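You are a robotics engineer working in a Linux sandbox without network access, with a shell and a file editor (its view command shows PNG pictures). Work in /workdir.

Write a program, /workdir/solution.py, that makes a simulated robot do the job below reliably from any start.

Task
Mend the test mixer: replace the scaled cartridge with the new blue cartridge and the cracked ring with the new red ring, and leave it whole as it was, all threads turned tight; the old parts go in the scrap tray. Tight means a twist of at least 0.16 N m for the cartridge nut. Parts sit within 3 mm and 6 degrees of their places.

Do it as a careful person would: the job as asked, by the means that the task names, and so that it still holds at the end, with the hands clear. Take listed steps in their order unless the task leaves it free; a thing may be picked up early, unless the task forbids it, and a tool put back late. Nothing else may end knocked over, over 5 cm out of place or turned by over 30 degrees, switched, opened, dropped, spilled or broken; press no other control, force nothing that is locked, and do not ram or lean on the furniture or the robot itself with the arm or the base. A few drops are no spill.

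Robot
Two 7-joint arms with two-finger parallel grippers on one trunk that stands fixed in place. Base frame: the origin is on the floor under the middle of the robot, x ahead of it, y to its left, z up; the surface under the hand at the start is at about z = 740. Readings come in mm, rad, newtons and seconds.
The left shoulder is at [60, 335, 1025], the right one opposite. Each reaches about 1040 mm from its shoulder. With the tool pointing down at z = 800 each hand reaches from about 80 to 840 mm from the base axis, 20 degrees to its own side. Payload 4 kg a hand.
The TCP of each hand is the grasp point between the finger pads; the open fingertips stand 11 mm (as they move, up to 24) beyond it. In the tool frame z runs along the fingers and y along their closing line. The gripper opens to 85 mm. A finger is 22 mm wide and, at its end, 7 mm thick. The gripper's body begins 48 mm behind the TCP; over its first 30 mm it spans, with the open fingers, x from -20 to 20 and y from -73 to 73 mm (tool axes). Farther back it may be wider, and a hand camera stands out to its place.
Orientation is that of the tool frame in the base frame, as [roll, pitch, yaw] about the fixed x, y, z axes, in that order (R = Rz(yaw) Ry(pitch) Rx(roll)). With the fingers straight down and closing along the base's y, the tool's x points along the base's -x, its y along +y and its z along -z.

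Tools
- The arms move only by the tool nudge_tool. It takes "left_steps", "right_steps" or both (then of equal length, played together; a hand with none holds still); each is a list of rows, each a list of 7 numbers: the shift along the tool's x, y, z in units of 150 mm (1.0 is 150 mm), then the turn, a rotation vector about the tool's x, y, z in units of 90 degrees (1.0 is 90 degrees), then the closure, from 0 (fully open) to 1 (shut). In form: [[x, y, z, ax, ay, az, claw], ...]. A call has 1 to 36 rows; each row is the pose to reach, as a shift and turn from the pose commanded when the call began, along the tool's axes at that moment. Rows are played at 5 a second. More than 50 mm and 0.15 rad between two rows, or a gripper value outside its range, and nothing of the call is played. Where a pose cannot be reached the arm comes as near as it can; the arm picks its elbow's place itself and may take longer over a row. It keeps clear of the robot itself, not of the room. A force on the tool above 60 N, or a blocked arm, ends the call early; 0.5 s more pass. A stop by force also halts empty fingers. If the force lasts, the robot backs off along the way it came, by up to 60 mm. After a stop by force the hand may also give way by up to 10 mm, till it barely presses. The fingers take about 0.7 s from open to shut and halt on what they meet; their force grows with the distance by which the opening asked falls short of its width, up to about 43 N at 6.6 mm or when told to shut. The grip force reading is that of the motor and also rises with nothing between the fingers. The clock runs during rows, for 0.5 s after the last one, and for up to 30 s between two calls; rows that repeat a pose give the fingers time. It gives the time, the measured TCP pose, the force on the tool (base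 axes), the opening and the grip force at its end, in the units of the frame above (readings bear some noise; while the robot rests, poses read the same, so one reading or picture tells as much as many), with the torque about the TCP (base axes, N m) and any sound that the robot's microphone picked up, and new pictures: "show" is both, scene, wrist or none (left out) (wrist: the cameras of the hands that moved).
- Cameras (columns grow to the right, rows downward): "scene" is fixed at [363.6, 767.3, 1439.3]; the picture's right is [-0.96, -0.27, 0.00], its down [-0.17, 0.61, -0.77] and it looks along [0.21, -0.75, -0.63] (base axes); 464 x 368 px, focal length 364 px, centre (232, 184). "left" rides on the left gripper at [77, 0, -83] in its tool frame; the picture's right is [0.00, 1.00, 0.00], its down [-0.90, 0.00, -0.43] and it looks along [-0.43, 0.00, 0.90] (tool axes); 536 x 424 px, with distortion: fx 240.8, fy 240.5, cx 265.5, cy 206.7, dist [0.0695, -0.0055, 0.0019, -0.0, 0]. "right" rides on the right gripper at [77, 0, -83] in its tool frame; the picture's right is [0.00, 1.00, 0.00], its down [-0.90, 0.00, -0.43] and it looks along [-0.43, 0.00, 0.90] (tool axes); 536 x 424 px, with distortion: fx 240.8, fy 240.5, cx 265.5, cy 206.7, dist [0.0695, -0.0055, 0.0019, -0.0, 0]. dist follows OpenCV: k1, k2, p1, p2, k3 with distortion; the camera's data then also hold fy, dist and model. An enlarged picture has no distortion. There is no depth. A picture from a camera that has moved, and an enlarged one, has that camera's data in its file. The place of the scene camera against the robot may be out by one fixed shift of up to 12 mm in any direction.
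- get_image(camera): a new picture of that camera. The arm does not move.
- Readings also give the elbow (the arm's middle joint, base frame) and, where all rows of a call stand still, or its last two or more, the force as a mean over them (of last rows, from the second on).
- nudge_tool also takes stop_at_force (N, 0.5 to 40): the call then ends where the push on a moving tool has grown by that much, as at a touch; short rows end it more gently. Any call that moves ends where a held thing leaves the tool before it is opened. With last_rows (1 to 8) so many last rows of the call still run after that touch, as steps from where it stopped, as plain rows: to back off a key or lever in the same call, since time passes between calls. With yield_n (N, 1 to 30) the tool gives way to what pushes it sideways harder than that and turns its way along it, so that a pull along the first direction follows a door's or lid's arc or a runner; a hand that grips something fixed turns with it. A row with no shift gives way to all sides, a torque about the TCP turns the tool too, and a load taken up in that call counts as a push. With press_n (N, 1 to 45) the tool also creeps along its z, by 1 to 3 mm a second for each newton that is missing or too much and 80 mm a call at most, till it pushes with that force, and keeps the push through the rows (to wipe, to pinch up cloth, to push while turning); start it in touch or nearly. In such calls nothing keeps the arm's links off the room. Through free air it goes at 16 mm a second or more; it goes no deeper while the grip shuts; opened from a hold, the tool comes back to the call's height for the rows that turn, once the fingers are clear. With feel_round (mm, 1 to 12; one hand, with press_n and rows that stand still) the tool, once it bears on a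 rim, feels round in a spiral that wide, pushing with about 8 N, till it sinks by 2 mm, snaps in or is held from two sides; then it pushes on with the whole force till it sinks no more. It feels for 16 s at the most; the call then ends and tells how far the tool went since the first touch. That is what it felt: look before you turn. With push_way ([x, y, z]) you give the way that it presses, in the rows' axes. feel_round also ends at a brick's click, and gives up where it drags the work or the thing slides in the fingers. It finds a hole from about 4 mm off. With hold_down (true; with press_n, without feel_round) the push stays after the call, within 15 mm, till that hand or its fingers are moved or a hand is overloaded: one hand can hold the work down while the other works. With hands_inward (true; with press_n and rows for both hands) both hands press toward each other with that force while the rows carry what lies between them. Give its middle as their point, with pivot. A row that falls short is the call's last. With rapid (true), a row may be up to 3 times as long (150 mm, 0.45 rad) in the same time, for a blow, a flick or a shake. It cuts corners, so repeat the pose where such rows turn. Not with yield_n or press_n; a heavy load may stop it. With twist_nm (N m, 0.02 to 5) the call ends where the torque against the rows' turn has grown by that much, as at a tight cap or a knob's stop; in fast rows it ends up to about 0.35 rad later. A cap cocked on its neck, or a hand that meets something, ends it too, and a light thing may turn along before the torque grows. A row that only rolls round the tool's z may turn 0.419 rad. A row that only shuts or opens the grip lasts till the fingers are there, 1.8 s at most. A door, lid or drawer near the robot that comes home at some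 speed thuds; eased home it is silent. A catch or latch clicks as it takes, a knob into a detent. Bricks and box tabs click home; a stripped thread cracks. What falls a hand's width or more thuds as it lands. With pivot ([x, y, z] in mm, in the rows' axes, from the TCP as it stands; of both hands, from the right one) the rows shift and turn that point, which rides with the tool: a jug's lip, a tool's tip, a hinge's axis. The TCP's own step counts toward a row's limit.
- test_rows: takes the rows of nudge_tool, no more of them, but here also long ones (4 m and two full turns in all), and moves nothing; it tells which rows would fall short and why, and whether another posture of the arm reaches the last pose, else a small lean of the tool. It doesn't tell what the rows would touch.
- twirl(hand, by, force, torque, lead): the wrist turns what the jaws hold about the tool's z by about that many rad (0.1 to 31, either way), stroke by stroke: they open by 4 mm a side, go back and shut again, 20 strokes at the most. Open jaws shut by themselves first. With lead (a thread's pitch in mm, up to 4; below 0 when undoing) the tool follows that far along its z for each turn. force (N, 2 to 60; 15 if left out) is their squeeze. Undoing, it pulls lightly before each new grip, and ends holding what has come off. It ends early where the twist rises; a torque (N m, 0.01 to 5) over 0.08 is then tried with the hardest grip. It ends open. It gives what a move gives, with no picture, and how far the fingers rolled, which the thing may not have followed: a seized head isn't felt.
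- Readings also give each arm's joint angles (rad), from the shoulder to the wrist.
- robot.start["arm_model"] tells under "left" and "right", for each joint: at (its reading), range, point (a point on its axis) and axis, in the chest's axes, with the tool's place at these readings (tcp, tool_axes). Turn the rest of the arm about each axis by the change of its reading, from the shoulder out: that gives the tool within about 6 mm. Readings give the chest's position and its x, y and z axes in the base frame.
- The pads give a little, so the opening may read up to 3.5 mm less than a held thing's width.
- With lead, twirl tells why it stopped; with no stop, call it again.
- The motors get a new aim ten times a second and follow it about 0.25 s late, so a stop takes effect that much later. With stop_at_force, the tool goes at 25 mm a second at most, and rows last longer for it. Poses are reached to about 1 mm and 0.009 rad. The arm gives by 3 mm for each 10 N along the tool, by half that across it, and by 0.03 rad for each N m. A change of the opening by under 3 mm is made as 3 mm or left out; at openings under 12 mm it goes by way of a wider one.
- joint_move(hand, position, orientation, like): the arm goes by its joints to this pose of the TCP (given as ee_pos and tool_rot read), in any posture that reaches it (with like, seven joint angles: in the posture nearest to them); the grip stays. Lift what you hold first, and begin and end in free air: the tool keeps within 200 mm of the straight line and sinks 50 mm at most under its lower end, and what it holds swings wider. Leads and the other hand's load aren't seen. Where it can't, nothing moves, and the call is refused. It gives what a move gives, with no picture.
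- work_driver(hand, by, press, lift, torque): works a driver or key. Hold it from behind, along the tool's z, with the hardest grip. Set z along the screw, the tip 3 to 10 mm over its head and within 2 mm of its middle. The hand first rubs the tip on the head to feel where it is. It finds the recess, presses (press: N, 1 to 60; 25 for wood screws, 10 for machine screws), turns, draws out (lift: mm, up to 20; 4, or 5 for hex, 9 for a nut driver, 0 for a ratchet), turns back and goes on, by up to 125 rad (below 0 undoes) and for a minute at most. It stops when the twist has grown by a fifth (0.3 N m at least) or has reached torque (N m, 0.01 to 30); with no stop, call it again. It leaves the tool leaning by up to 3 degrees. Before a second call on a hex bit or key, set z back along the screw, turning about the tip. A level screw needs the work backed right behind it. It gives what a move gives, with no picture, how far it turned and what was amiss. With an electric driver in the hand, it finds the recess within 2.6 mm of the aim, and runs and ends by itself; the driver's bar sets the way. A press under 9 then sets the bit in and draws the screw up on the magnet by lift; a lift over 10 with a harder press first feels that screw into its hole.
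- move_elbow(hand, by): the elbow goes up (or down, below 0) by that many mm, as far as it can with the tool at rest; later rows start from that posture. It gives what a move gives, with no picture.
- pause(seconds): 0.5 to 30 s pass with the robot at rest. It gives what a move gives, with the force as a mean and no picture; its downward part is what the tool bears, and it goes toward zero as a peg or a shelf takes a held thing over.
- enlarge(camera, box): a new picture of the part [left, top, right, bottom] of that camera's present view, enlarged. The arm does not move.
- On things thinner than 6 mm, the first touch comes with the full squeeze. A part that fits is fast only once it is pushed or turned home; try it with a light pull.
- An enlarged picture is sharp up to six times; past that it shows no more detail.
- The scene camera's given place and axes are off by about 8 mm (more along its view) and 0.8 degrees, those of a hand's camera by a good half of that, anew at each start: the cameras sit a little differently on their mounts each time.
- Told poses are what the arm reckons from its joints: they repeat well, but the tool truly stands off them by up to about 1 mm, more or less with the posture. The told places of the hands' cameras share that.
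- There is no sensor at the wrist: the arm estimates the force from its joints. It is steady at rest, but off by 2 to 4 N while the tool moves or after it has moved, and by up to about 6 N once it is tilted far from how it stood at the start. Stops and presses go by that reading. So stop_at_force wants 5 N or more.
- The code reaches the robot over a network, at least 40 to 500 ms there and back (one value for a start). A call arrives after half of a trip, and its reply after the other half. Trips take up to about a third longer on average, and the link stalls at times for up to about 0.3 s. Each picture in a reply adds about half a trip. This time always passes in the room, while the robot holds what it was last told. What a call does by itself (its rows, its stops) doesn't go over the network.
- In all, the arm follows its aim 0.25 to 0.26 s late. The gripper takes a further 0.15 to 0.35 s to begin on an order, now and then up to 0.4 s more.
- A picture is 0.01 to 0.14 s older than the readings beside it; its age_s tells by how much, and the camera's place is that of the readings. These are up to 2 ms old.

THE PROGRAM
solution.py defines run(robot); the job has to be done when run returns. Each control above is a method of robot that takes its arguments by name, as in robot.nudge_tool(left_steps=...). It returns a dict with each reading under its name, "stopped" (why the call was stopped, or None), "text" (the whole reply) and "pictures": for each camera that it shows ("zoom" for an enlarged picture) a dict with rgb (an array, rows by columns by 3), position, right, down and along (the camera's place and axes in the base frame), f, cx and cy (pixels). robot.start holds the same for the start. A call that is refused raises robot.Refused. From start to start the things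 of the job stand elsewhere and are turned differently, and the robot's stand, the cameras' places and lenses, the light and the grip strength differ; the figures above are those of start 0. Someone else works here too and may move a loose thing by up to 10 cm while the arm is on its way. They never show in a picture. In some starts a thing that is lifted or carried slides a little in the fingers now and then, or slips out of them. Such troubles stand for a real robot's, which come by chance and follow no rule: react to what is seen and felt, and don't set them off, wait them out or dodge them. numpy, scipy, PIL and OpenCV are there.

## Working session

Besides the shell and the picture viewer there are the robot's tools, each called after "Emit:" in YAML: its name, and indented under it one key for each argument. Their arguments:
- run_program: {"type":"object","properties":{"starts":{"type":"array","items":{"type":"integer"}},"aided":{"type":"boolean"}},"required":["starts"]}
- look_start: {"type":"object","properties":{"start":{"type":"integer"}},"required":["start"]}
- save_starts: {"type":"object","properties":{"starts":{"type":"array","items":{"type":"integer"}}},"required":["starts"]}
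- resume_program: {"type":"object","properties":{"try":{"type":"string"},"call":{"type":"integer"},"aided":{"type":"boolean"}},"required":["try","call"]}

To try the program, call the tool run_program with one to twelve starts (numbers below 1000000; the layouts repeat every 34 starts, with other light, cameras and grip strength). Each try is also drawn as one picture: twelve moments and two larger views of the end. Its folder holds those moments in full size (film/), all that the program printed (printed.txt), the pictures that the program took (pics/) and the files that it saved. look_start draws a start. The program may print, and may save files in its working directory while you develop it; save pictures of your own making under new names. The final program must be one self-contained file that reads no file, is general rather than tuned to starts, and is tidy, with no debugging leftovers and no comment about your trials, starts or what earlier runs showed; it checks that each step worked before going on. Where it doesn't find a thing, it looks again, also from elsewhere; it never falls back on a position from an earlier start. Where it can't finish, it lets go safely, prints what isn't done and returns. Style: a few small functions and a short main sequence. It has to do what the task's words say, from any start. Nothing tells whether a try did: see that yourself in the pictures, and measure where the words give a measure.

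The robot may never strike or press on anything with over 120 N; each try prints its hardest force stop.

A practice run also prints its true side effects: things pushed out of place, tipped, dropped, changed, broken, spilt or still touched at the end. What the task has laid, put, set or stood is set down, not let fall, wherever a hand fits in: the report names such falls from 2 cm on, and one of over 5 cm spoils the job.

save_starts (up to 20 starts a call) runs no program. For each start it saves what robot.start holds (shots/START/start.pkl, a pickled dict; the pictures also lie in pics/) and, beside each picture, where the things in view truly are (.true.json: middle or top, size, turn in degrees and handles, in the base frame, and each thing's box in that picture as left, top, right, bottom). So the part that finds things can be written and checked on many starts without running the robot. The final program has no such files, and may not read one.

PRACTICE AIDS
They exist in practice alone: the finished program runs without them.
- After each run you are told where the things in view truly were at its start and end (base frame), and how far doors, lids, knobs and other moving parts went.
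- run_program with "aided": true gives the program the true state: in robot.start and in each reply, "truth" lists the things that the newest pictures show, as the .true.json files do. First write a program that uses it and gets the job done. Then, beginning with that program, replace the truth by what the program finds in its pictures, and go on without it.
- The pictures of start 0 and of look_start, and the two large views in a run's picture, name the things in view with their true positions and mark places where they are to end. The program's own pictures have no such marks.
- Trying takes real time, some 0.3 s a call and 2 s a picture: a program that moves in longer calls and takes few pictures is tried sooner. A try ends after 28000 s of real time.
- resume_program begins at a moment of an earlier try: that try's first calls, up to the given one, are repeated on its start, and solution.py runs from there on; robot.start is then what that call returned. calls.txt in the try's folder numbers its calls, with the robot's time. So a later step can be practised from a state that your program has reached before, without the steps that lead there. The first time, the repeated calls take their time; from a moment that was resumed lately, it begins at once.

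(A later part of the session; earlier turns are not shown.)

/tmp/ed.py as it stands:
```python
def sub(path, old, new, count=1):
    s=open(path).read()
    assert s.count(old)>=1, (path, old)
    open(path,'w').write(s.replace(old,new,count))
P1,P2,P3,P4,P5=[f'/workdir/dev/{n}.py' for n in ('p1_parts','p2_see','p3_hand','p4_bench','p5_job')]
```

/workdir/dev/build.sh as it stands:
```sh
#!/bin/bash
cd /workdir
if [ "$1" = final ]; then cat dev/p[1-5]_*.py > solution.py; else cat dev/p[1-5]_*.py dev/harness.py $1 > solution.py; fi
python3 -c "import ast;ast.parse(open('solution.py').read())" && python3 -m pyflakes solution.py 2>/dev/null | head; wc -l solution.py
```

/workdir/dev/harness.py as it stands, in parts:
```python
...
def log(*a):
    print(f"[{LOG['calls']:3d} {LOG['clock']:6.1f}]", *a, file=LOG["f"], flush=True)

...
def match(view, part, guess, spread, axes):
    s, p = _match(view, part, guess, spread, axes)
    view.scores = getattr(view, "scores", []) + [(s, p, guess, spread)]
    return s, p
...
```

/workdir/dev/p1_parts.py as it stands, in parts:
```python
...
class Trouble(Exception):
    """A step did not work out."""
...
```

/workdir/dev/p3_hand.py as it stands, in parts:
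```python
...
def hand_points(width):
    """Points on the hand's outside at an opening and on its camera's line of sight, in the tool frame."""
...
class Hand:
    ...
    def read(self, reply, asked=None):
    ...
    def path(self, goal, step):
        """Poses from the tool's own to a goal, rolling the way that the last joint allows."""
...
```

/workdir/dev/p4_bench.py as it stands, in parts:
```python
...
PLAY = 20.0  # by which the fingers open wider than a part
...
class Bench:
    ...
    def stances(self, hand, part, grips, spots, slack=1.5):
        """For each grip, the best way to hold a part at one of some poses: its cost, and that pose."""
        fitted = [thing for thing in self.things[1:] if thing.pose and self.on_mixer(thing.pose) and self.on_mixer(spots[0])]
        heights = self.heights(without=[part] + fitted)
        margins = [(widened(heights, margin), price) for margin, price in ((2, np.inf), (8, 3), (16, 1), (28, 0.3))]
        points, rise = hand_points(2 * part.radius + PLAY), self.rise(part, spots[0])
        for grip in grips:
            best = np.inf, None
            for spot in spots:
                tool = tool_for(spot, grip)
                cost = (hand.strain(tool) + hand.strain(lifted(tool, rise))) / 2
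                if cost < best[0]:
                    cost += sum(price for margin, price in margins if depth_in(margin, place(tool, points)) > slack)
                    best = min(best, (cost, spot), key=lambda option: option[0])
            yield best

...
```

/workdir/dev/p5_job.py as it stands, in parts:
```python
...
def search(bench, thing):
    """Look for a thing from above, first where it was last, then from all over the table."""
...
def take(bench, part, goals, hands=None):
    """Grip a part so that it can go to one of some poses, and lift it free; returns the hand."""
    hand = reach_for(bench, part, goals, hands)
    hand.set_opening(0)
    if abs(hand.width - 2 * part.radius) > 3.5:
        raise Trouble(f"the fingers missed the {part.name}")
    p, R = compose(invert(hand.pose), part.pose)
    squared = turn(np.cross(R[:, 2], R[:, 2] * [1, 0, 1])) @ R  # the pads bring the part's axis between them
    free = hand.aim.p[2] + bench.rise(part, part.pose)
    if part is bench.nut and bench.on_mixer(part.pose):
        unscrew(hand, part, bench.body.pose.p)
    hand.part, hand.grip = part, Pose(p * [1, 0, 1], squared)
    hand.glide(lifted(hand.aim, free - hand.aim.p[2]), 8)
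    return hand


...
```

```bash
cd /workdir; tail -22 runs/020_start2/log.txt | cut -c1-260; echo; tail -42 runs/020_start24/log.txt | cut -c1-260
```

```text
[163  364.6]   see 59 l shroud  score 0.58 (0.60 0.58) p [728.56 202.73 768.03] axis [-1.   -0.01 -0.  ] yaw 41.2 moved [ 1.   -0.99  0.14] ERR [-0.44  0.43 -0.02] true tilt/yaw [90. 90.] 0.5s
[164  366.7]     nudge l 3  p [693.7 200.8 816. ] F [-2.2 -1.   0.6] Tz 0.02 w 76.0 j [ 0.9  1.   0.8  1.9  0.2 -0.2 -0.7] 
[165  367.9]     nudge l 2  p [693.7 200.7 816.3] F [-2.2 -1.   0.6] Tz 0.01 w 76.0 j [ 0.9  1.   0.8  1.9  0.2 -0.2 -0.7] 
[166  371.8]     nudge l 16 {'stop_at_force': 7.0} p [694.5 200.  777. ] F [-2.7 -1.2  0.2] Tz 0.05 w 76.3 j [ 0.9  1.1  0.8  1.9  0.1 -0.3 -0.7] 
[167  377.7]     nudge l 2  p [695.2 199.8 778.8] F [-2.1 -1.   3.6] Tz -0.05 w 58.0 j [ 0.9  1.1  0.8  1.9  0.1 -0.2 -0.7] 
[168  379.7]     nudge l 6  p [694.8 200.7 816.9] F [-3.3 -1.1 -0.7] Tz -0.07 w 57.6 j [ 0.9  1.   0.8  1.9  0.2 -0.2 -0.7] 
[168  379.7] bring_over left
[169  381.1]     nudge l 3  p [695.  199.6 872.4] F [-2.  -1.8 -2.6] Tz -0.04 w 57.6 j [ 0.9  0.9  0.8  1.9  0.2 -0.1 -0.7] 
[170  390.2]     nudge l 22  p [450.6  53.  871. ] F [-0.3 -0.5 -1.8] Tz -0.06 w 57.6 j [ 1.7  0.7  1.   2.2 -1.  -0.   2.9] 
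[171  391.1]     nudge l 3  p [450.6  52.6 871.2] F [-0.3 -0.7 -1. ] Tz -0.07 w 57.6 j [ 1.7  0.7  1.   2.2 -1.  -0.   2.9] 
[172  392.1]     nudge l 3  p [450.6  52.6 871.2] F [-0.2 -0.7 -1. ] Tz -0.08 w 57.6 j [ 1.7  0.7  1.   2.2 -1.  -0.   2.9] 
[172  392.1] TROUBLE the left arm fell short
[173  393.0]     nudge l 6  p [450.6  52.6 871.1] F [-0.2 -0.7 -0.9] Tz -0.07 w 57.6 j [ 1.7  0.7  1.   2.2 -1.  -0.   2.9] 
[174  393.9]     nudge l 7  p [450.6  52.6 871.2] F [-0.3 -0.6 -0.9] Tz -0.06 w 57.6 j [ 1.7  0.7  1.   2.2 -1.  -0.   2.9] 
[174  393.9] TROUBLE the left arm fell short
[175  394.9]     nudge l 6  p [450.6  52.6 871.1] F [-0.3 -0.7 -0.9] Tz -0.06 w 57.6 j [ 1.7  0.7  1.   2.2 -1.  -0.   2.9] 
[176  395.8]     nudge l 7  p [450.6  52.6 871.1] F [-0.3 -0.6 -0.9] Tz -0.06 w 57.6 j [ 1.7  0.7  1.   2.2 -1.  -0.   2.9] 
[176  395.8] TROUBLE the left arm fell short
[177  396.7]     nudge l 6  p [450.6  52.6 871.2] F [-0.3 -0.7 -1. ] Tz -0.06 w 57.6 j [ 1.7  0.7  1.   2.2 -1.  -0.   2.9] 
[178  397.6]     nudge l 6  p [450.6  52.6 871.2] F [-0.3 -0.7 -1. ] Tz -0.06 w 57.6 j [ 1.7  0.7  1.   2.2 -1.  -0.   2.9] 
[178  397.6] TROUBLE the left arm fell short
[178  397.6] END errors [ 1.87 -4.62 -6.5  -0.36  0.38  0.14] [1.94 2.13 0.17 0.16 0.08 0.56] body [679.86  50.43 852.27] real 787 s pics 59

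[115  225.3]   see 40 r shroud  score 0.26 (0.25 0.26) p [ 460.98 -180.08  873.29] axis [-0.26  0.21 -0.94] yaw 155.0 moved [-4.96  3.72  9.54] ERR [-4.8   3.29 12.77] true tilt/yaw [  79. -135.] 0.5s
[116  225.3]   see 41 r shroud ASKEW score 0.20 (0.26 0.20) p [ 455.55 -173.    871.63] axis [-0.07 -0.04 -1.  ] yaw 160.1 moved [1.12 1.95 7.88] ERR [-5.18  4.9   9.71] true tilt/yaw [  79. -135.] 0.6s
[117  225.3]   see 42 r shroud  score 0.20 (0.23 0.20) p [ 469.98 -186.47  862.47] axis [-0.46  0.37 -0.81] yaw 158.0 moved [-1.19  1.36  1.91] ERR [-1.1   2.06  5.52] true tilt/yaw [  79. -135.] 0.4s
[118  225.3]   see 43 r shroud ASKEW score 0.22 (0.28 0.14) p [ 444.38 -168.74  841.48] axis [ 0.5  -0.37 -0.78] yaw 166.5 moved [ -4.81   2.19 -19.08] ERR [ -1.74   0.58 -14.93] true tilt/yaw [  79. -135.] 0.7s
[118  225.3] set_down right
[119  235.4]     nudge r 30 {'stop_at_force': 7.0} p [ 456.8 -176.9  789.5] F [-1.5  3.8  1.2] Tz -0.20 w 54.8 j [1.  0.7 0.5 2.1 0.1 0.3 1.8] STOP stopped in row 26 (right hand): the force on the tool changed by as much as was asked; the commanded
[120  236.7]     nudge r 7 {'stop_at_force': 7.0} p [ 456.9 -176.9  789.5] F [-1.8  2.8  2.1] Tz -0.08 w 54.8 j [1.  0.7 0.5 2.1 0.1 0.3 1.8] STOP stopped in row 3 (right hand): the force on the tool changed by as much as was asked; the commanded 
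[121  237.9]     nudge r 7 {'stop_at_force': 7.0} p [ 456.9 -176.8  789.5] F [-0.5  3.8  3. ] Tz -0.13 w 54.8 j [1.  0.7 0.5 2.1 0.1 0.3 1.8] STOP stopped in row 3 (right hand): the force on the tool changed by as much as was asked; the commanded 
[121  237.9] TROUBLE something is in the way under the shroud
[122  239.8]     nudge r 6  p [ 456.5 -177.2  829.5] F [-1.8  1.9  0.9] Tz -0.05 w 54.8 j [1.  0.6 0.5 2.1 0.1 0.4 1.8] 
[122  239.8] bring_over right
[123  241.4]     nudge r 2  p [ 457.1 -177.1  868. ] F [-1.1  2.5  1.2] Tz -0.18 w 54.8 j [1.  0.5 0.5 2.  0.2 0.6 1.8] 
[124  246.9]     nudge r 22  p [ 444.6 -156.9  868.1] F [-2.3  0.   1.9] Tz -0.06 w 54.8 j [ 1.1  0.5  1.   2.1 -0.9  0.6  0.1] 
[125  250.6]     nudge r 15  p [ 437.9 -143.9  867.8] F [-0.7  1.5  1.9] Tz -0.09 w 54.8 j [ 1.1  0.6  1.2  2.2 -1.2  1.  -1.2] 
[126  251.7]     nudge r 2  p [ 437.6 -143.7  852.1] F [-0.8  1.   1.3] Tz 0.01 w 54.8 j [ 1.1  0.7  1.2  2.2 -1.3  1.  -1.2] 
[127  251.7]   see 44 r shroud  score 0.30 (0.31 0.30) p [ 441.3  -139.41  861.28] axis [-0.09 -0.12 -0.99] yaw -108.2 moved [ 1.55  0.65 -2.47] ERR [ 0.03 -0.56  1.58] true tilt/yaw [ 79. -37.] 0.5s
[128  251.7]   see 45 r shroud  score 0.31 (0.31 0.31) p [ 441.26 -138.99  861.01] axis [-0.09 -0.13 -0.99] yaw -108.1 moved [-2.11 -5.23 -1.67] ERR [-0.01 -0.3   1.32] true tilt/yaw [ 79. -37.] 0.6s
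[129  251.7]   see 46 r shroud ASKEW score 0.29 (0.35 0.19) p [ 431.85 -156.48  841.06] axis [ 0.17  0.66 -0.74] yaw -127.1 moved [ -4.27 -10.14 -21.58] ERR [ -2.66   2.55 -12.07] true tilt/yaw [ 79. -37.] 0.5s
[130  251.7]   see 47 r shroud  score 0.24 (0.30 0.24) p [ 444.65 -135.25  862.38] axis [-0.24 -0.34 -0.91] yaw -107.1 moved [-2.01 -7.21  2.87] ERR [-0.47 -2.03  4.69] true tilt/yaw [ 79. -37.] 0.5s
[131  251.7]   see 48 r shroud  score 0.30 (0.29 0.30) p [ 429.02 -159.73  841.93] axis [ 0.36  0.62 -0.7 ] yaw -102.2 moved [ -3.8   -7.68 -17.5 ] ERR [ -0.71  -1.53 -10.17] true tilt/yaw [ 79. -37.] 0.5s
[131  251.7] set_down right
[132  262.1]     nudge r 31 {'stop_at_force': 7.0} p [ 438.2 -143.4  789.5] F [-2.5  0.7  2.2] Tz -0.08 w 54.8 j [ 1.   0.8  1.   2.2 -1.5  1.  -1. ] STOP stopped in row 27 (right hand): the force on the tool changed by as much as was asked; the commanded
[133  263.3]     nudge r 7 {'stop_at_force': 7.0} p [ 438.3 -143.6  789.5] F [-0.6  2.   3.9] Tz -0.16 w 54.8 j [ 1.   0.8  1.   2.2 -1.5  0.9 -1. ] STOP stopped in row 3 (right hand): the force on the tool changed by as much as was asked; the commanded 
[134  264.6]     nudge r 7 {'stop_at_force': 7.0} p [ 438.5 -143.7  789.7] F [0.  0.7 1.6] Tz -0.04 w 54.8 j [ 1.   0.8  1.   2.2 -1.5  0.9 -1. ] STOP stopped in row 3 (right hand): the force on the tool changed by as much as was asked; the commanded 
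[134  264.6] TROUBLE something is in the way under the shroud
[135  266.5]     nudge r 6  p [ 437.9 -143.8  829.1] F [-0.6  2.   1.4] Tz -0.13 w 54.8 j [ 1.   0.7  1.1  2.2 -1.4  0.9 -1.1] 
[135  266.5] bring_over right
[136  267.9]     nudge r 2  p [ 438.1 -143.9  867.9] F [-1.4 -0.1  1.2] Tz -0.04 w 54.8 j [ 1.1  0.6  1.2  2.2 -1.2  1.  -1.2] 
[137  273.1]     nudge r 22  p [ 449.3 -164.2  868. ] F [-0.3  2.4  1.7] Tz -0.11 w 54.8 j [ 1.1  0.5  0.8  2.1 -0.5  0.5  0.8] 
[138  276.8]     nudge r 15  p [ 456.4 -177.4  868.1] F [0.7 0.7 0.3] Tz -0.08 w 54.8 j [1.  0.5 0.5 2.  0.2 0.6 1.8] 
[139  277.9]     nudge r 2  p [ 456.2 -177.7  852.5] F [-1.1  4.3  2.7] Tz -0.06 w 54.8 j [1.  0.5 0.5 2.  0.2 0.5 1.8] 
[140  277.9]   see 49 r shroud  score 0.25 (0.28 0.25) p [ 454.12 -176.06  870.95] axis [-0.06  0.03 -1.  ] yaw 156.4 moved [-5.46  4.22  6.8 ] ERR [-6.52  3.74 10.01] true tilt/yaw [  79. -135.] 0.5s
[141  277.9]   see 50 r shroud  score 0.23 (0.24 0.23) p [ 466.96 -187.28  868.91] axis [-0.29  0.2  -0.94] yaw 157.8 moved [ 1.64 -2.57  5.86] ERR [ 0.35 -3.21  9.58] true tilt/yaw [  79. -135.] 0.5s
[142  277.9]   see 51 r shroud ASKEW score 0.21 (0.27 0.19) p [ 454.77 -173.99  870.7 ] axis [-0.07 -0.04 -1.  ] yaw 162.1 moved [0.94 1.87 7.65] ERR [-6.1   4.    9.79] true tilt/yaw [  79. -135.] 0.6s
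[143  277.9]   see 52 r shroud  score 0.20 (0.23 0.20) p [ 468.78 -186.79  861.55] axis [-0.47  0.37 -0.8 ] yaw 158.0 moved [-1.77  1.96  1.68] ERR [-2.53  1.75  5.73] true tilt/yaw [  79. -135.] 0.4s
[144  277.9]   see 53 r shroud ASKEW score 0.19 (0.25 0.18) p [ 442.3  -166.59  843.33] axis [ 0.41 -0.33 -0.85] yaw 158.1 moved [ -6.3    5.23 -16.52] ERR [ -5.99   3.77 -13.73] true tilt/yaw [  79. -135.] 0.5s
[144  277.9] set_down right
[145  287.9]     nudge r 30 {'stop_at_force': 7.0} p [ 456.5 -177.5  789.6] F [-1.5  2.7  3.5] Tz -0.16 w 54.8 j [0.9 0.7 0.5 2.1 0.1 0.3 1.8] STOP stopped in row 26 (right hand): the force on the tool changed by as much as was asked; the commanded
[146  289.2]     nudge r 7 {'stop_at_force': 7.0} p [ 456.6 -177.2  789.6] F [-1.8  3.2  2.6] Tz -0.07 w 54.8 j [0.9 0.7 0.5 2.1 0.1 0.3 1.8] STOP stopped in row 3 (right hand): the force on the tool changed by as much as was asked; the commanded 
[147  290.5]     nudge r 7 {'stop_at_force': 7.0} p [ 456.5 -177.2  789.6] F [-3.1  2.4  2. ] Tz 0.00 w 54.8 j [0.9 0.7 0.5 2.1 0.2 0.3 1.8] STOP stopped in row 3 (right hand): the force on the tool changed by as much as was asked; the commanded 
[147  290.5] TROUBLE something is in the way under the shroud
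[147  290.5] END errors [-0.07  0.14 -1.15  0.13 -0.12  0.3 ] [-1.69 -6.07  0.85  0.24 -0.05  0.14] body [ 679.95 -100.25  851.57] real 595 s pics 53
```

View /workdir/runs/020_start2/film.png

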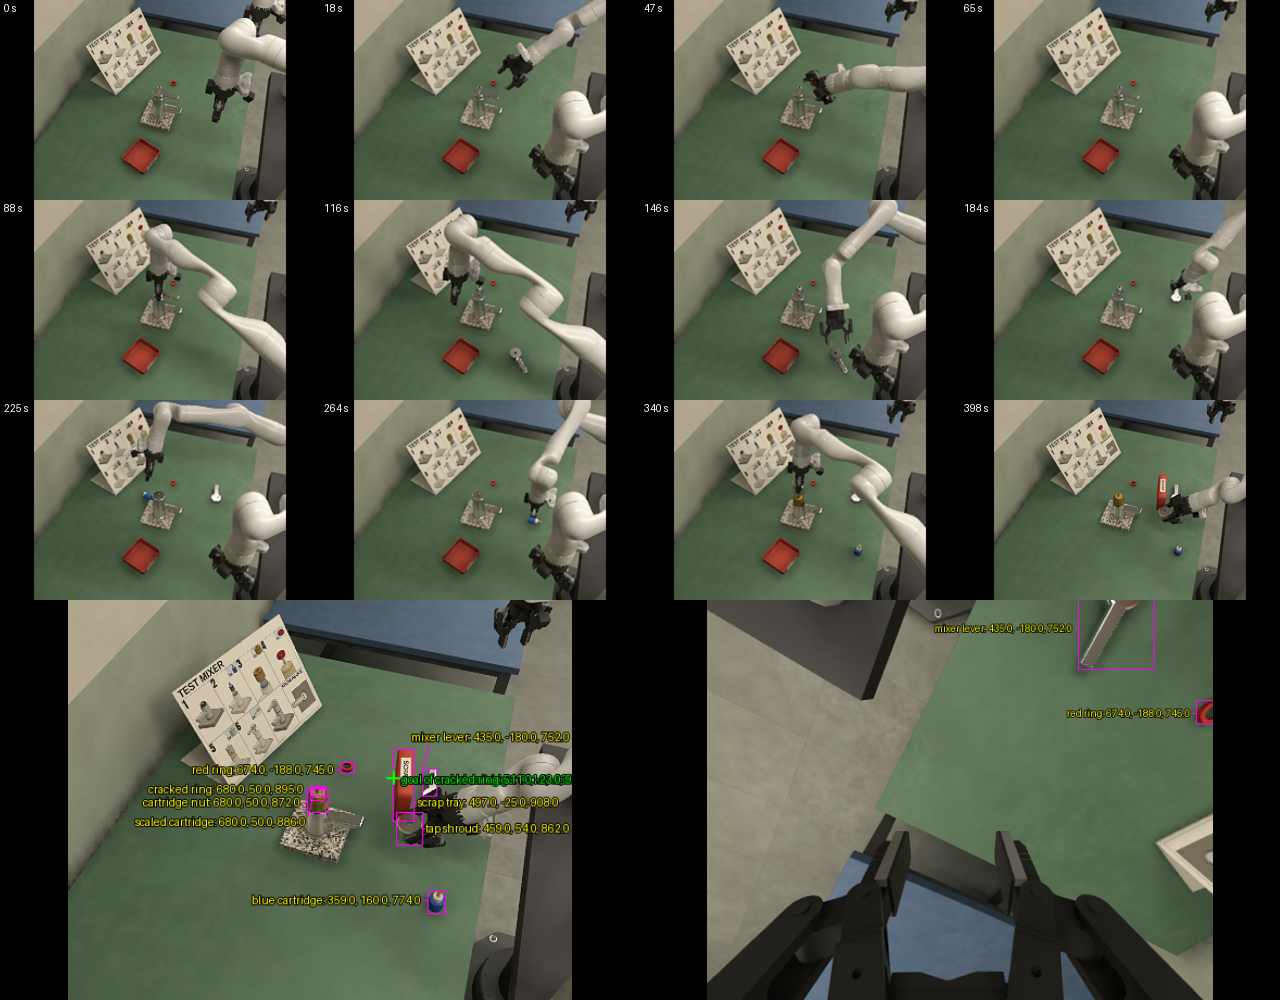

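```bash
cd /workdir; python3 - <<'E'
import glob,re,collections
W=collections.defaultdict(list)
for f in sorted(glob.glob('runs/01[6-9]_*/log.txt')+glob.glob('runs/020_*/log.txt')):
    L=open(f).read().split('\n'); part=None; state=0
    for i,l in enumerate(L):
        m=re.match(r'\[.*?\] take (.*)',l)
        if m: part=m.group(1).strip(); state=1
        if state==1 and "stop_at_force" in l: state=2; continue
        if state==2 and 'nudge' in l:
            w=float(re.search(r' w ([\d.]+)',l).group(1)); W[part].append(w); state=0
for k,v in W.items():
    v=sorted(v); print(k,len(v),v[:3],v[len(v)//2],v[-4:])
E
```

```text
lever 72 [50.7, 51.1, 51.1] 51.6 [72.7, 72.8, 72.8, 73.4]
shroud 77 [54.3, 54.5, 54.5] 55.2 [76.4, 76.5, 76.5, 76.9]
cracked ring 27 [32.3, 32.4, 32.4] 32.6 [54.3, 54.3, 54.4, 54.4]
cartridge nut 34 [47.6, 47.6, 47.9] 48.5 [69.2, 69.9, 69.9, 70.0]
scaled cartridge 16 [34.3, 34.7, 34.7] 34.9 [54.9, 55.2, 55.2, 55.2]
blue cartridge 65 [34.3, 34.3, 34.3] 34.7 [55.2, 55.2, 55.2, 55.2]
red ring 15 [32.3, 32.4, 32.6] 33.1 [54.0, 54.1, 54.4, 54.5]
```

```bash
cd /workdir; python3 - <<'E'
import glob,re,collections
W=collections.defaultdict(list)
R={'lever':52,'shroud':56,'cracked ring':33.8,'red ring':33.8,'cartridge nut':49.2,'scaled cartridge':35,'blue cartridge':35}
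for f in sorted(glob.glob('runs/01[6-9]_*/log.txt')+glob.glob('runs/020_*/log.txt')):
    L=open(f).read().split('\n'); part=None; state=0
    for i,l in enumerate(L):
        m=re.match(r'\[.*?\] take (.*)',l)
        if m: part=m.group(1).strip(); state=1
        if state==1 and 'nudge' in l and re.search(r'nudge . 2  p',l) and "stop_at_force" in L[i-1]:
            w=float(re.search(r' w ([\d.]+)',l).group(1))
            if w<R[part]+8: W[part].append((round(w-R[part],1),f[5:17])); state=0
for k,v in W.items():
    v=sorted(v); print(k,len(v),v[:2],v[len(v)//2][0],v[-4:])
E
cat /tmp/ed.py
```

```text
shroud 39 [(-1.5, '018_start16/'), (-1.3, '019_start17/')] -0.8 [(-0.3, '020_start22/'), (-0.3, '020_start26/'), (-0.2, '016_start3/l'), (2.0, '020_start2/l')]
blue cartridge 33 [(-0.6, '019_start11/'), (-0.6, '020_start2/l')] -0.3 [(-0.2, '020_start6/l'), (-0.2, '020_start6/l'), (-0.2, '020_start7/l'), (-0.1, '019_start17/')]
red ring 4 [(-1.2, '020_start3/l'), (-0.9, '016_start1/l')] -0.7 [(-1.2, '020_start3/l'), (-0.9, '016_start1/l'), (-0.7, '018_start15/'), (-0.7, '020_start23/')]
cartridge nut 3 [(-1.3, '018_start15/'), (-0.9, '016_start3/l')] -0.9 [(-1.3, '018_start15/'), (-0.9, '016_start3/l'), (-0.9, '016_start3/l')]
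lever 34 [(-1.3, '020_start6/l'), (-0.9, '019_start17/')] -0.5 [(0.0, '020_start19/'), (0.0, '020_start3/l'), (0.2, '020_start6/l'), (0.2, '020_start6/l')]
cracked ring 7 [(-1.4, '020_start1/l'), (-1.4, '020_start23/')] -1.3 [(-1.3, '020_start26/'), (-1.2, '020_start3/l'), (-1.2, '020_start6/l'), (-0.7, '020_start22/')]
def sub(path, old, new, count=1):
    s=open(path).read()
    assert s.count(old)>=1, (path, old)
    open(path,'w').write(s.replace(old,new,count))
P1,P2,P3,P4,P5=[f'/workdir/dev/{n}.py' for n in ('p1_parts','p2_see','p3_hand','p4_bench','p5_job')]
```

```bash
cd /workdir; mkdir -p dev/old/v20; cp dev/p*.py dev/old/v20/; python3 - <<'E'
import sys; sys.path.insert(0,'/tmp')
from ed import *
sub(P5,'''    if abs(hand.width - 2 * part.radius) > 3.5:
        raise Trouble(f"the fingers missed the {part.name}")''','''    if not -3.5 < hand.width - 2 * part.radius < 1.3:
        raise Trouble(f"the fingers missed the {part.name}, or caught more")''')
sub(P4,'''        points, rise = hand_points(2 * part.radius + PLAY), self.rise(part, spots[0])
''','''        points = np.vstack([hand_points(2 * part.radius + play) for play in (0, PLAY)])
        rise = self.rise(part, spots[0])
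''')
E
dev/build.sh
```

```text
1298 solution.py
```

Emit:
run_program:
  starts: [17,18,8,16,27,28,29,30,31,32,33,12]
  aided: true

```text
start 17: the program ran to its end; ended at 820 s after 303 calls; force stops 0; side effects: none; picture: runs/021_start17/film.png
truly, at the start (base frame, mm): blue cartridge middle [447.0, -64.0, 774.0], turned 104.0 degrees; red ring middle [556.0, -346.0, 745.0], turned -172.0 degrees; tap shroud middle [630.0, 0.0, 878.0], turned -90.0 degrees; mixer lever middle [595.0, 0.0, 916.0], turned -90.0 degrees; scrap tray top [520.0, 271.0, 744.0], turned -90.0 degrees
truly, at the end (base frame, mm): blue cartridge middle [630.0, 1.0, 886.0], turned 120.0 degrees; red ring middle [630.0, 1.0, 895.0], turned -151.0 degrees; tap shroud middle [630.0, 0.0, 878.0], turned -87.0 degrees; mixer lever middle [596.0, -1.0, 916.0], turned -88.0 degrees; scaled cartridge middle [517.0, 244.0, 777.0], turned -28.0 degrees; cracked ring middle [518.0, 294.0, 749.0], turned -28.0 degrees; scrap tray top [520.0, 271.0, 744.0], turned -90.0 degrees; scrap tray middle [520.0, 271.0, 757.0], turned -90.0 degrees
Trouble: no hand can take the blue cartridge where it has to go.
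Trouble: no hand can take the red ring where it has to go.
Trouble: the red ring can't be stood on the table.
The mixer is mended.

start 18: the program ran to its end; ended at 640 s after 286 calls; force stops 0; side effects: none; picture: runs/021_start18/film.png
truly, at the start (base frame, mm): blue cartridge middle [568.0, -150.0, 774.0], turned -135.0 degrees; red ring middle [446.0, -174.0, 745.0], turned -30.0 degrees; tap shroud middle [680.0, -100.0, 878.0], turned -90.0 degrees; mixer lever middle [646.0, -100.0, 916.0], turned -90.0 degrees; scrap tray top [579.0, 192.0, 744.0], turned -111.0 degrees; scrap tray middle [579.0, 192.0, 757.0], turned -111.0 degrees
truly, at the end (base frame, mm): blue cartridge middle [680.0, -99.0, 886.0], turned 128.0 degrees; red ring middle [681.0, -99.0, 895.0], turned -31.0 degrees; tap shroud middle [680.0, -100.0, 878.0], turned -87.0 degrees; mixer lever middle [646.0, -101.0, 916.0], turned -88.0 degrees; scaled cartridge middle [583.0, 216.0, 777.0], turned -166.0 degrees; cracked ring middle [566.0, 168.0, 749.0], turned -166.0 degrees; scrap tray top [579.0, 192.0, 744.0], turned -111.0 degrees; scrap tray middle [579.0, 192.0, 757.0], turned -111.0 degrees
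The mixer is mended.

start 8: the program ran to its end; ended at 821 s after 332 calls; force stops 0; side effects: none; picture: runs/021_start8/film.png
truly, at the start (base frame, mm): blue cartridge middle [644.0, -258.0, 774.0], turned 160.0 degrees; red ring middle [797.0, -68.0, 745.0], turned 139.0 degrees; tap shroud middle [680.0, -100.0, 878.0], turned -90.0 degrees; mixer lever middle [646.0, -100.0, 916.0], turned -90.0 degrees; scrap tray top [598.0, 244.0, 744.0], turned -87.0 degrees; scrap tray middle [598.0, 244.0, 757.0], turned -87.0 degrees
truly, at the end (base frame, mm): blue cartridge middle [680.0, -100.0, 886.0], turned 176.0 degrees; tap shroud middle [680.0, -100.0, 878.0], turned -94.0 degrees; mixer lever middle [646.0, -100.0, 916.0], turned -90.0 degrees; scaled cartridge middle [595.0, 217.0, 777.0], turned -4.0 degrees; cracked ring middle [592.0, 266.0, 749.0], turned -14.0 degrees; scrap tray top [598.0, 244.0, 744.0], turned -87.0 degrees; scrap tray middle [598.0, 244.0, 757.0], turned -87.0 degrees
Trouble: the lever slipped out of the fingers.
Trouble: the lever can't be stood on the table.
Trouble: the lever slipped out of the fingers.
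The mixer is mended.

start 16: the program ran to its end; ended at 809 s after 324 calls; force stops 0; side effects: none; picture: runs/021_start16/film.png
truly, at the start (base frame, mm): blue cartridge middle [554.0, -30.0, 774.0], turned -129.0 degrees; red ring middle [656.0, -60.0, 745.0], turned -177.0 degrees; tap shroud middle [680.0, 50.0, 878.0], turned -90.0 degrees; mixer lever middle [645.0, 50.0, 916.0], turned -90.0 degrees; scrap tray top [746.0, 322.0, 744.0], turned -120.0 degrees
truly, at the end (base frame, mm): blue cartridge middle [680.0, 50.0, 886.0], turned -167.0 degrees; red ring middle [680.0, 50.0, 895.0], turned 110.0 degrees; tap shroud middle [680.0, 50.0, 878.0], turned -104.0 degrees; mixer lever middle [646.0, 51.0, 916.0], turned -91.0 degrees; scaled cartridge middle [753.0, 341.0, 777.0], turned -46.0 degrees; cracked ring middle [726.0, 298.0, 749.0], turned -61.0 degrees; scrap tray top [746.0, 322.0, 744.0], turned -120.0 degrees; scrap tray middle [746.0, 322.0, 757.0], turned -120.0 degrees
Trouble: the left arm was stopped: stopped in row 2 (left hand): the held thing left the tool; the commanded pose is now the measured one.
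The mixer is mended.

start 27: the program ran to its end; ended at 791 s after 347 calls; force stops 0; side effects: none; picture: runs/021_start27/film.png
truly, at the start (base frame, mm): blue cartridge middle [574.0, -161.0, 774.0], turned -59.0 degrees; red ring middle [642.0, -313.0, 745.0], turned -102.0 degrees; tap shroud middle [630.0, 50.0, 878.0], turned -90.0 degrees; mixer lever middle [595.0, 50.0, 916.0], turned -90.0 degrees; scrap tray top [645.0, 405.0, 744.0], turned -69.0 degrees
truly, at the end (base frame, mm): blue cartridge middle [630.0, 50.0, 886.0], turned -29.0 degrees; red ring middle [630.0, 50.0, 895.0], turned -90.0 degrees; tap shroud middle [630.0, 50.0, 878.0], turned -94.0 degrees; mixer lever middle [595.0, 50.0, 916.0], turned -90.0 degrees; scaled cartridge middle [655.0, 382.0, 777.0], turned -4.0 degrees; cracked ring middle [635.0, 428.0, 749.0], turned -6.0 degrees; scrap tray top [646.0, 406.0, 744.0], turned -69.0 degrees; scrap tray middle [646.0, 406.0, 757.0], turned -69.0 degrees
Trouble: the cartridge nut slipped out of the fingers.
Trouble: the blue cartridge slipped out of the fingers.
The mixer is mended.

start 28: the program ran to its end; ended at 733 s after 282 calls; force stops 0; side effects: none; picture: runs/021_start28/film.png
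truly, at the start (base frame, mm): blue cartridge middle [703.0, -108.0, 774.0], turned 4.0 degrees; red ring middle [665.0, -202.0, 745.0], turned 115.0 degrees; tap shroud middle [630.0, 50.0, 878.0], turned -90.0 degrees; mixer lever middle [595.0, 50.0, 916.0], turned -90.0 degrees; scrap tray top [755.0, 280.0, 744.0], turned -61.0 degrees
truly, at the end (base frame, mm): blue cartridge middle [629.0, 50.0, 886.0], turned 17.0 degrees; red ring middle [629.0, 51.0, 895.0], turned 147.0 degrees; tap shroud middle [630.0, 50.0, 878.0], turned -84.0 degrees; mixer lever middle [595.0, 51.0, 916.0], turned -91.0 degrees; scaled cartridge middle [762.0, 256.0, 777.0], turned 3.0 degrees; cracked ring middle [738.0, 300.0, 749.0], turned -11.0 degrees; scrap tray top [755.0, 280.0, 744.0], turned -61.0 degrees; scrap tray middle [755.0, 280.0, 757.0], turned -61.0 degrees; leaflet middle [943.0, -67.0, 873.0], turned -71.0 degrees
The mixer is mended.

start 29: the program ran to its end; ended at 639 s after 293 calls; force stops 0; side effects: none; picture: runs/021_start29/film.png
truly, at the start (base frame, mm): blue cartridge middle [570.0, -519.0, 774.0], turned 39.0 degrees; red ring middle [490.0, -442.0, 745.0], turned 154.0 degrees; tap shroud middle [630.0, -150.0, 878.0], turned -90.0 degrees; mixer lever middle [596.0, -150.0, 916.0], turned -90.0 degrees; scrap tray top [546.0, 66.0, 744.0], turned -71.0 degrees; scrap tray middle [546.0, 66.0, 757.0], turned -71.0 degrees; leaflet middle [778.0, -421.0, 873.0], turned -103.0 degrees
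truly, at the end (base frame, mm): blue cartridge middle [630.0, -150.0, 886.0], turned 88.0 degrees; red ring middle [630.0, -150.0, 895.0], turned -160.0 degrees; tap shroud middle [630.0, -150.0, 878.0], turned -84.0 degrees; mixer lever middle [596.0, -151.0, 916.0], turned -88.0 degrees; scaled cartridge middle [536.0, 90.0, 777.0], turned -132.0 degrees; cracked ring middle [552.0, 43.0, 749.0], turned -120.0 degrees; scrap tray top [546.0, 66.0, 744.0], turned -71.0 degrees; scrap tray middle [546.0, 66.0, 757.0], turned -71.0 degrees
The mixer is mended.

start 30: the program ran to its end; ended at 641 s after 277 calls; force stops 0; side effects: none; picture: runs/021_start30/film.png
truly, at the start (base frame, mm): blue cartridge middle [616.0, -221.0, 774.0], turned 161.0 degrees; red ring middle [719.0, 147.0, 745.0], turned 123.0 degrees; tap shroud middle [630.0, 50.0, 878.0], turned -90.0 degrees; mixer lever middle [595.0, 50.0, 916.0], turned -90.0 degrees; scrap tray top [503.0, 309.0, 744.0], turned -58.0 degrees; scrap tray middle [503.0, 309.0, 757.0], turned -58.0 degrees
truly, at the end (base frame, mm): blue cartridge middle [630.0, 50.0, 886.0], turned -167.0 degrees; red ring middle [630.0, 50.0, 895.0], turned -76.0 degrees; tap shroud middle [630.0, 50.0, 878.0], turned -87.0 degrees; mixer lever middle [595.0, 50.0, 916.0], turned -90.0 degrees; scaled cartridge middle [515.0, 285.0, 777.0], turned 11.0 degrees; cracked ring middle [488.0, 327.0, 749.0], turned 1.0 degrees; scrap tray top [503.0, 309.0, 744.0], turned -58.0 degrees; scrap tray middle [503.0, 309.0, 757.0], turned -58.0 degrees
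The mixer is mended.

start 31: the program ran to its end; ended at 748 s after 303 calls; force stops 0; side effects: none; picture: runs/021_start31/film.png
truly, at the start (base frame, mm): blue cartridge middle [651.0, -352.0, 774.0], turned 143.0 degrees; red ring middle [720.0, -208.0, 745.0], turned -51.0 degrees; tap shroud middle [680.0, -50.0, 878.0], turned -90.0 degrees; mixer lever middle [646.0, -50.0, 916.0], turned -90.0 degrees; scrap tray top [545.0, 208.0, 744.0], turned -111.0 degrees; scrap tray middle [545.0, 208.0, 757.0], turned -111.0 degrees
truly, at the end (base frame, mm): blue cartridge middle [680.0, -50.0, 886.0], turned 169.0 degrees; red ring middle [680.0, -50.0, 895.0], turned -35.0 degrees; tap shroud middle [680.0, -50.0, 878.0], turned -106.0 degrees; mixer lever middle [646.0, -51.0, 916.0], turned -87.0 degrees; scaled cartridge middle [550.0, 231.0, 777.0], turned -32.0 degrees; cracked ring middle [534.0, 184.0, 749.0], turned -167.0 degrees; scrap tray top [545.0, 208.0, 744.0], turned -111.0 degrees; scrap tray middle [545.0, 208.0, 757.0], turned -111.0 degrees
Trouble: the lever slipped out of the fingers.
The mixer is mended.

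start 32: the program ran to its end; ended at 615 s after 280 calls; force stops 0; side effects: none; picture: runs/021_start32/film.png
truly, at the start (base frame, mm): blue cartridge middle [506.0, -93.0, 774.0], turned 170.0 degrees; red ring middle [575.0, -193.0, 745.0], turned -126.0 degrees; tap shroud middle [630.0, 50.0, 878.0], turned -90.0 degrees; mixer lever middle [595.0, 50.0, 916.0], turned -90.0 degrees; scrap tray top [512.0, 353.0, 744.0], turned -88.0 degrees
truly, at the end (base frame, mm): blue cartridge middle [630.0, 50.0, 886.0], turned -176.0 degrees; red ring middle [629.0, 50.0, 895.0], turned -99.0 degrees; tap shroud middle [630.0, 50.0, 878.0], turned -91.0 degrees; mixer lever middle [595.0, 50.0, 916.0], turned -89.0 degrees; scaled cartridge middle [510.0, 326.0, 777.0], turned -15.0 degrees; cracked ring middle [507.0, 376.0, 749.0], turned -21.0 degrees; scrap tray top [512.0, 353.0, 744.0], turned -88.0 degrees; scrap tray middle [512.0, 353.0, 757.0], turned -88.0 degrees
Trouble: the cartridge nut does not show where it should be.
The mixer is mended.

start 33: the program ran to its end; ended at 608 s after 281 calls; force stops 0; side effects: none; picture: runs/021_start33/film.png
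truly, at the start (base frame, mm): blue cartridge middle [501.0, -193.0, 774.0], turned 42.0 degrees; red ring middle [678.0, -181.0, 745.0], turned 151.0 degrees; tap shroud middle [680.0, -50.0, 878.0], turned -90.0 degrees; mixer lever middle [645.0, -50.0, 916.0], turned -90.0 degrees; scrap tray top [723.0, 325.0, 744.0], turned -88.0 degrees
truly, at the end (base frame, mm): blue cartridge middle [680.0, -50.0, 886.0], turned 52.0 degrees; tap shroud middle [680.0, -50.0, 878.0], turned -93.0 degrees; mixer lever middle [645.0, -50.0, 916.0], turned -90.0 degrees; scaled cartridge middle [722.0, 297.0, 777.0], turned -3.0 degrees; cracked ring middle [719.0, 347.0, 749.0], turned -11.0 degrees; scrap tray top [723.0, 325.0, 744.0], turned -88.0 degrees; scrap tray middle [723.0, 325.0, 757.0], turned -88.0 degrees
The mixer is mended.

start 12: the program ran to its end; ended at 660 s after 300 calls; force stops 0; side effects: none; picture: runs/021_start12/film.png
truly, at the start (base frame, mm): blue cartridge middle [614.0, -349.0, 774.0], turned -83.0 degrees; red ring middle [675.0, -359.0, 745.0], turned 71.0 degrees; tap shroud middle [680.0, -100.0, 878.0], turned -90.0 degrees; mixer lever middle [646.0, -100.0, 916.0], turned -90.0 degrees; scrap tray top [707.0, 200.0, 744.0], turned -120.0 degrees
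truly, at the end (base frame, mm): blue cartridge middle [680.0, -100.0, 886.0], turned -52.0 degrees; red ring middle [679.0, -99.0, 895.0], turned 100.0 degrees; tap shroud middle [680.0, -100.0, 878.0], turned -95.0 degrees; mixer lever middle [646.0, -100.0, 916.0], turned -90.0 degrees; scaled cartridge middle [688.0, 180.0, 777.0], turned -34.0 degrees; cracked ring middle [713.0, 222.0, 749.0], turned -41.0 degrees; scrap tray top [707.0, 200.0, 744.0], turned -120.0 degrees; scrap tray middle [707.0, 200.0, 757.0], turned -120.0 degrees
Trouble: the lever slipped out of the fingers.
The mixer is mended.
```

```bash
cd /workdir; grep -n -B12 -A8 "TROUBLE" runs/021_start17/log.txt | grep -v "nudge" | cut -c1-230 | head -70
```

```text
176-[146  355.8] let_go left scaled cartridge
179-[149  359.9]   see 42 l scaled cartridge  score 0.69 (0.69 0.69) p [517.39 243.81 743.88] axis [0. 0. 1.] yaw -122.0 moved [ 0.34 -0.35 -3.14] ERR [ 0.39 -0.19 -0.12] true tilt/yaw [  0. -28.] 0.8s
180-[149  359.9] fit blue cartridge mixer body
181-[149  359.9]   plan blue cartridge right lean -0.00 rolls 0.66 0.80 [446.37 -63.29 780.33] [629.99  -0.17 891.99] 0.2s
182-[149  359.9]   plan blue cartridge right lean -0.00 rolls 0.66 0.80 [446.37 -63.29 780.33] [629.99  -0.17 891.99] 0.2s
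185-[152  369.3]   see 43 r mixer body  score 0.70 (0.74 0.70) p [631.99  -0.67 849.05] axis [0. 0. 1.] yaw 179.6 moved [ 2.   -0.5  -3.74] 1.0s
186-[152  369.3] take blue cartridge
187-[152  369.3]   plan blue cartridge NONE
188:[152  369.3] TROUBLE no hand can take the blue cartridge where it has to go
189-[152  369.3] fit blue cartridge mixer body
190-[152  369.3]   plan blue cartridge right lean -0.00 rolls 2.49 2.11 [446.37 -63.29 780.33] [629.99  -0.17 891.99] 0.2s
191-[152  369.3]   plan blue cartridge right lean -0.00 rolls 2.49 2.11 [446.37 -63.29 780.33] [629.99  -0.17 891.99] 0.2s
193-[154  375.1]   see 44 r mixer body  score 0.74 (0.76 0.74) p [629.27  -2.37 849.45] axis [ 0. -0.  1.] yaw 179.6 moved [-0.72 -2.2  -3.33] 0.7s
194-[154  375.1] take blue cartridge
195-[154  375.1]   plan blue cartridge right lean -0.00 rolls 2.49 2.11 [446.37 -63.29 780.33] [629.27  -2.37 888.65] 0.1s
--
257-[199  583.7]   plan red ring right lean -0.00 rolls 0.73 0.80 [ 546.27 -345.66  763.15] [629.99  -0.17 916.08] 0.2s
258-[199  583.7]   plan red ring right lean -0.00 rolls 0.73 0.80 [ 546.27 -345.66  763.15] [629.99  -0.17 916.08] 0.2s
262-[203  595.0]   see 52 r cartridge nut ASKEW score 0.50 (0.56 0.49) p [626.08  -0.62 853.96] axis [0.13 0.02 0.99] yaw 178.0 moved [-3.91 -0.45 -0.83] ERR [-3.92 -0.62 -0.04] true tilt/yaw [  0. 113.] 0.5s
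263-[203  595.0] take red ring
264-[203  595.0]   plan red ring right lean -0.00 rolls 0.73 0.80 [ 546.27 -345.66  763.15] [626.08  -0.62 915.25] 0.1s
267-[206  601.5]   see 53 r red ring  score 0.82 (0.82 0.82) p [ 557.15 -348.54  735.77] axis [ 0.01 -0.    1.  ] yaw 3.7 moved [10.98 -2.96 -2.09] ERR [ 1.15 -2.54 -4.23] true tilt/yaw [   0. -172.] 0.4s
268-[206  601.5]   plan red ring NONE
269:[206  601.5] TROUBLE no hand can take the red ring where it has to go
270-[206  601.5] fit red ring cartridge nut
271-[206  601.5]   plan red ring NONE
272-[206  601.5] lay_aside red ring
273-[206  601.5]   plan red ring NONE
274:[206  601.5] TROUBLE the red ring can't be stood on the table
275-[206  601.5] search red ring
278-[209  609.7] pick_out right right red ring
279-[210  609.7]   see 55 r red ring  score 0.80 (0.85 0.80) p [ 559.89 -344.94  738.74] axis [-0.  0.  1.] yaw 1.6 moved [-0.11  0.06 -1.26] ERR [ 3.89  1.06 -1.26] true tilt/yaw [   0. -172.] 0.4s
280-[210  609.7] fit red ring cartridge nut
281-[210  609.7]   plan red ring right lean -0.00 rolls 3.36 3.42 [ 559.84 -344.92  764.04] [629.99  -0.17 916.08] 0.2s
282-[210  609.7]   plan red ring right lean -0.00 rolls 3.36 3.42 [ 559.84 -344.92  764.04] [629.99  -0.17 916.08] 0.2s
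```

```bash
cd /workdir; grep -n -B14 -A14 "TROUBLE" runs/021_start16/log.txt | cut -c1-230 | head -40; echo; grep -n -B4 -A6 "TROUBLE" runs/021_start32/log.txt | cut -c1-230
```

```text
299-[237  634.5]     nudge l 6 {'press_n': 22} p [682.4  51.6 891.6] F [-3.2  2.5 19.2] Tz 0.23 w 54.8 j [ 0.3  1.  -0.3  0.8  0.3  1.3  2.3] 
300-[238  635.6]     nudge l 1  p [681.6  51.7 892.2] F [0.6 0.6 4.1] Tz 0.12 w 54.8 j [ 0.3  1.  -0.3  0.8  0.3  1.3  2.3] 
301-[238  635.6] let_go left shroud
302-[239  637.7]     nudge l 2  p [681.8  51.8 892.3] F [-0.3  0.6  0.6] Tz 0.13 w 70.0 j [ 0.3  1.  -0.3  0.8  0.3  1.3  2.3] 
303-[240  639.8]     nudge l 5  p [681.2  51.8 948.3] F [ 0.8  1.4 -1.1] Tz -0.02 w 70.0 j [ 0.4  1.  -0.3  0.6  0.3  1.5  2.3] 
304-[241  639.8]   see 57 l shroud  score 0.63 (0.63 0.63) p [680.91  51.7  853.27] axis [0. 0. 1.] yaw -162.2 moved [0.54 0.2  1.46] ERR [0.91 1.7  0.27] true tilt/yaw [  0. -84.] 0.5s
305-[241  639.8] press_on_top left shroud
306-[242  642.9]     nudge l 2  p [681.2  51.9 948.2] F [ 0.8  1.5 -1.1] Tz -0.02 w 26.5 j [ 0.4  1.  -0.3  0.6  0.3  1.5  2.3] 
307-[243  644.2]     nudge l 2  p [678.7  51.6 941.6] F [ 0.9  2.2 -0.1] Tz 0.10 w 26.5 j [ 0.4  1.  -0.3  0.6  0.3  1.5  2.3] 
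308-[244  646.8]     nudge l 7 {'stop_at_force': 7.0} p [679.8  50.6 930.6] F [0.3 0.3 0.4] Tz 0.16 w 26.5 j [ 0.4  1.  -0.3  0.7  0.3  1.5  2.3] STOP stopped in row 7 (left hand): the force on the tool changed by as much as was a
309-[245  648.9]     nudge l 6 {'press_n': 38} p [680.6  50.5 929. ] F [-5.1  4.5 35. ] Tz 0.08 w 23.5 j [ 0.3  1.  -0.3  0.7  0.3  1.4  2.3] 
310-[245  648.9]       TEXT heard: snap KEY
311-[246  650.0]     nudge l 1  p [680.2  50.8 929.5] F [1.1 0.8 7.7] Tz 0.10 w 22.5 j [ 0.3  1.  -0.3  0.7  0.3  1.4  2.3] 
312-[247  651.5]     nudge l 2  p [679.5  50.3 954.1] F [-0.6  1.2 -0.7] Tz 0.07 w 26.0 j [ 0.4  1.  -0.3  0.6  0.3  1.5  2.3] STOP stopped in row 2 (left hand): the held thing left the tool; the commanded pose is now the measured
313:[247  651.5] TROUBLE the left arm was stopped: stopped in row 2 (left hand): the held thing left the tool; the commanded pose is now the measured one
314-[247  651.5] fit shroud cartridge nut
315-[247  651.5] lay_aside shroud
316-[247  651.5]   plan shroud left lean -0.08 rolls 2.05 2.09 [680.92  52.14 893.29] [419.99 140.4  780.01] 0.3s
317-[247  651.5] take shroud
318-[247  651.5]   plan shroud left lean -0.08 rolls 2.05 2.09 [680.92  52.14 893.29] [419.99 140.4  780.01] 0.3s
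319-[248  653.9]     nudge l 2  p [679.4  50.7 957.4] F [-0.5  0.2 -1.1] Tz 0.01 w 76.0 j [ 0.4  1.  -0.3  0.6  0.3  1.5  2.3] 
320-[249  657.3]     nudge l 12  p [680.9  52.5 956.8] F [-0.3  0.4  0.2] Tz 0.08 w 76.0 j [ 0.3  1.  -0.2  0.5  0.1  1.6  1.1] 
321-[250  658.6]     nudge l 2  p [681.1  52.3 951.5] F [ 0.1 -0.4  0.7] Tz 0.16 w 76.0 j [ 0.3  1.  -0.2  0.5  0.1  1.6  1.1] 
322-[251  658.6]   see 58 l shroud  score 0.61 (0.61 0.61) p [680.43  52.07 851.76] axis [ 0. -0.  1.] yaw -162.9 moved [-0.48  0.37 -1.51] ERR [ 0.43  2.07 -0.24] true tilt/yaw [  0. -84.] 0.6s
323-[252  661.3]     nudge l 3  p [680.6  52.7 929.8] F [-0.3  0.9  1. ] Tz 0.13 w 76.0 j [ 0.3  1.  -0.2  0.6  0.1  1.5  1.1] 
324-[253  662.6]     nudge l 2  p [680.4  52.8 930.5] F [-0.2  0.6  1.2] Tz 0.12 w 76.0 j [ 0.3  1.  -0.2  0.6  0.1  1.5  1.1] 
325-[254  666.8]     nudge l 16 {'stop_at_force': 7.0} p [681.1  51.7 891.3] F [0.4 0.2 0.5] Tz 0.10 w 76.0 j [ 0.3  1.  -0.2  0.7  0.1  1.4  1.1] 
326-[255  669.2]     nudge l 2  p [679.9  51.9 892.6] F [-0.2  0.6  2.5] Tz 0.09 w 55.5 j [ 0.3  1.  -0.2  0.7  0.1  1.4  1.1] 
327-[256  672.4]     nudge l 11  p [681.   52.  966.2] F [ 0.7 -0.3 -1. ] Tz 0.03 w 55.5 j [ 0.3  1.  -0.2  0.5  0.1  1.6  1.1] 

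279-[221  520.9]     nudge r 2  p [626.9  51.3 952.3] F [-0.2  0.8 -1.2] Tz 0.00 w 48.0 j [ 0.5  1.  -0.5  0.6  0.5  1.5  2.4] 
280-[222  524.9]     nudge r 17  p [ 328.4 -429.6 1080.9] F [ 0.3  1.3 -1. ] Tz 0.04 w 48.0 j [-0.6 -0.  -0.2  1.8 -0.   1.4  2.5] 
281-[223  528.4]     nudge l 14  p [628.9  50.3 971.3] F [-0.2 -0.6 -0.5] Tz 0.00 w 85.2 j [ 0.3  0.9 -0.5  0.7  0.4  1.5  2.3] 
282-[224  528.4]   see 54 l cartridge nut  score 0.38 (0.00 0.38) p [630.09  50.84 854.66] axis [0. 0. 1.] yaw 180.0 moved [0.71 0.03 0.76] ERR [0.09 0.84 0.66] true tilt/yaw [0. 6.] 0.4s
283:[224  528.4] TROUBLE the cartridge nut does not show where it should be
284-[224  528.4] fit shroud cartridge nut
285-[224  528.4]   plan shroud left lean -0.00 rolls 2.12 2.03 [399.82  -0.44 779.34] [629.38  50.82 891.1 ] 0.2s
286-[224  528.4]   plan shroud left lean -0.00 rolls 2.12 2.03 [399.82  -0.44 779.34] [629.38  50.82 891.1 ] 0.2s
287-[225  532.3]     nudge l 12  p [629.9  50.9 971.3] F [0.  0.4 1.2] Tz 0.06 w 85.2 j [ 0.4  0.9 -0.2  0.7  0.2  1.5  1. ] 
288-[226  532.3]   see 55 l cartridge nut  score 0.55 (0.54 0.55) p [629.9   50.87 852.77] axis [0. 0. 1.] yaw 180.0 moved [ 0.52  0.06 -1.13] ERR [-0.1   0.87 -1.23] true tilt/yaw [0. 6.] 0.4s
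289-[226  532.3] take shroud
```

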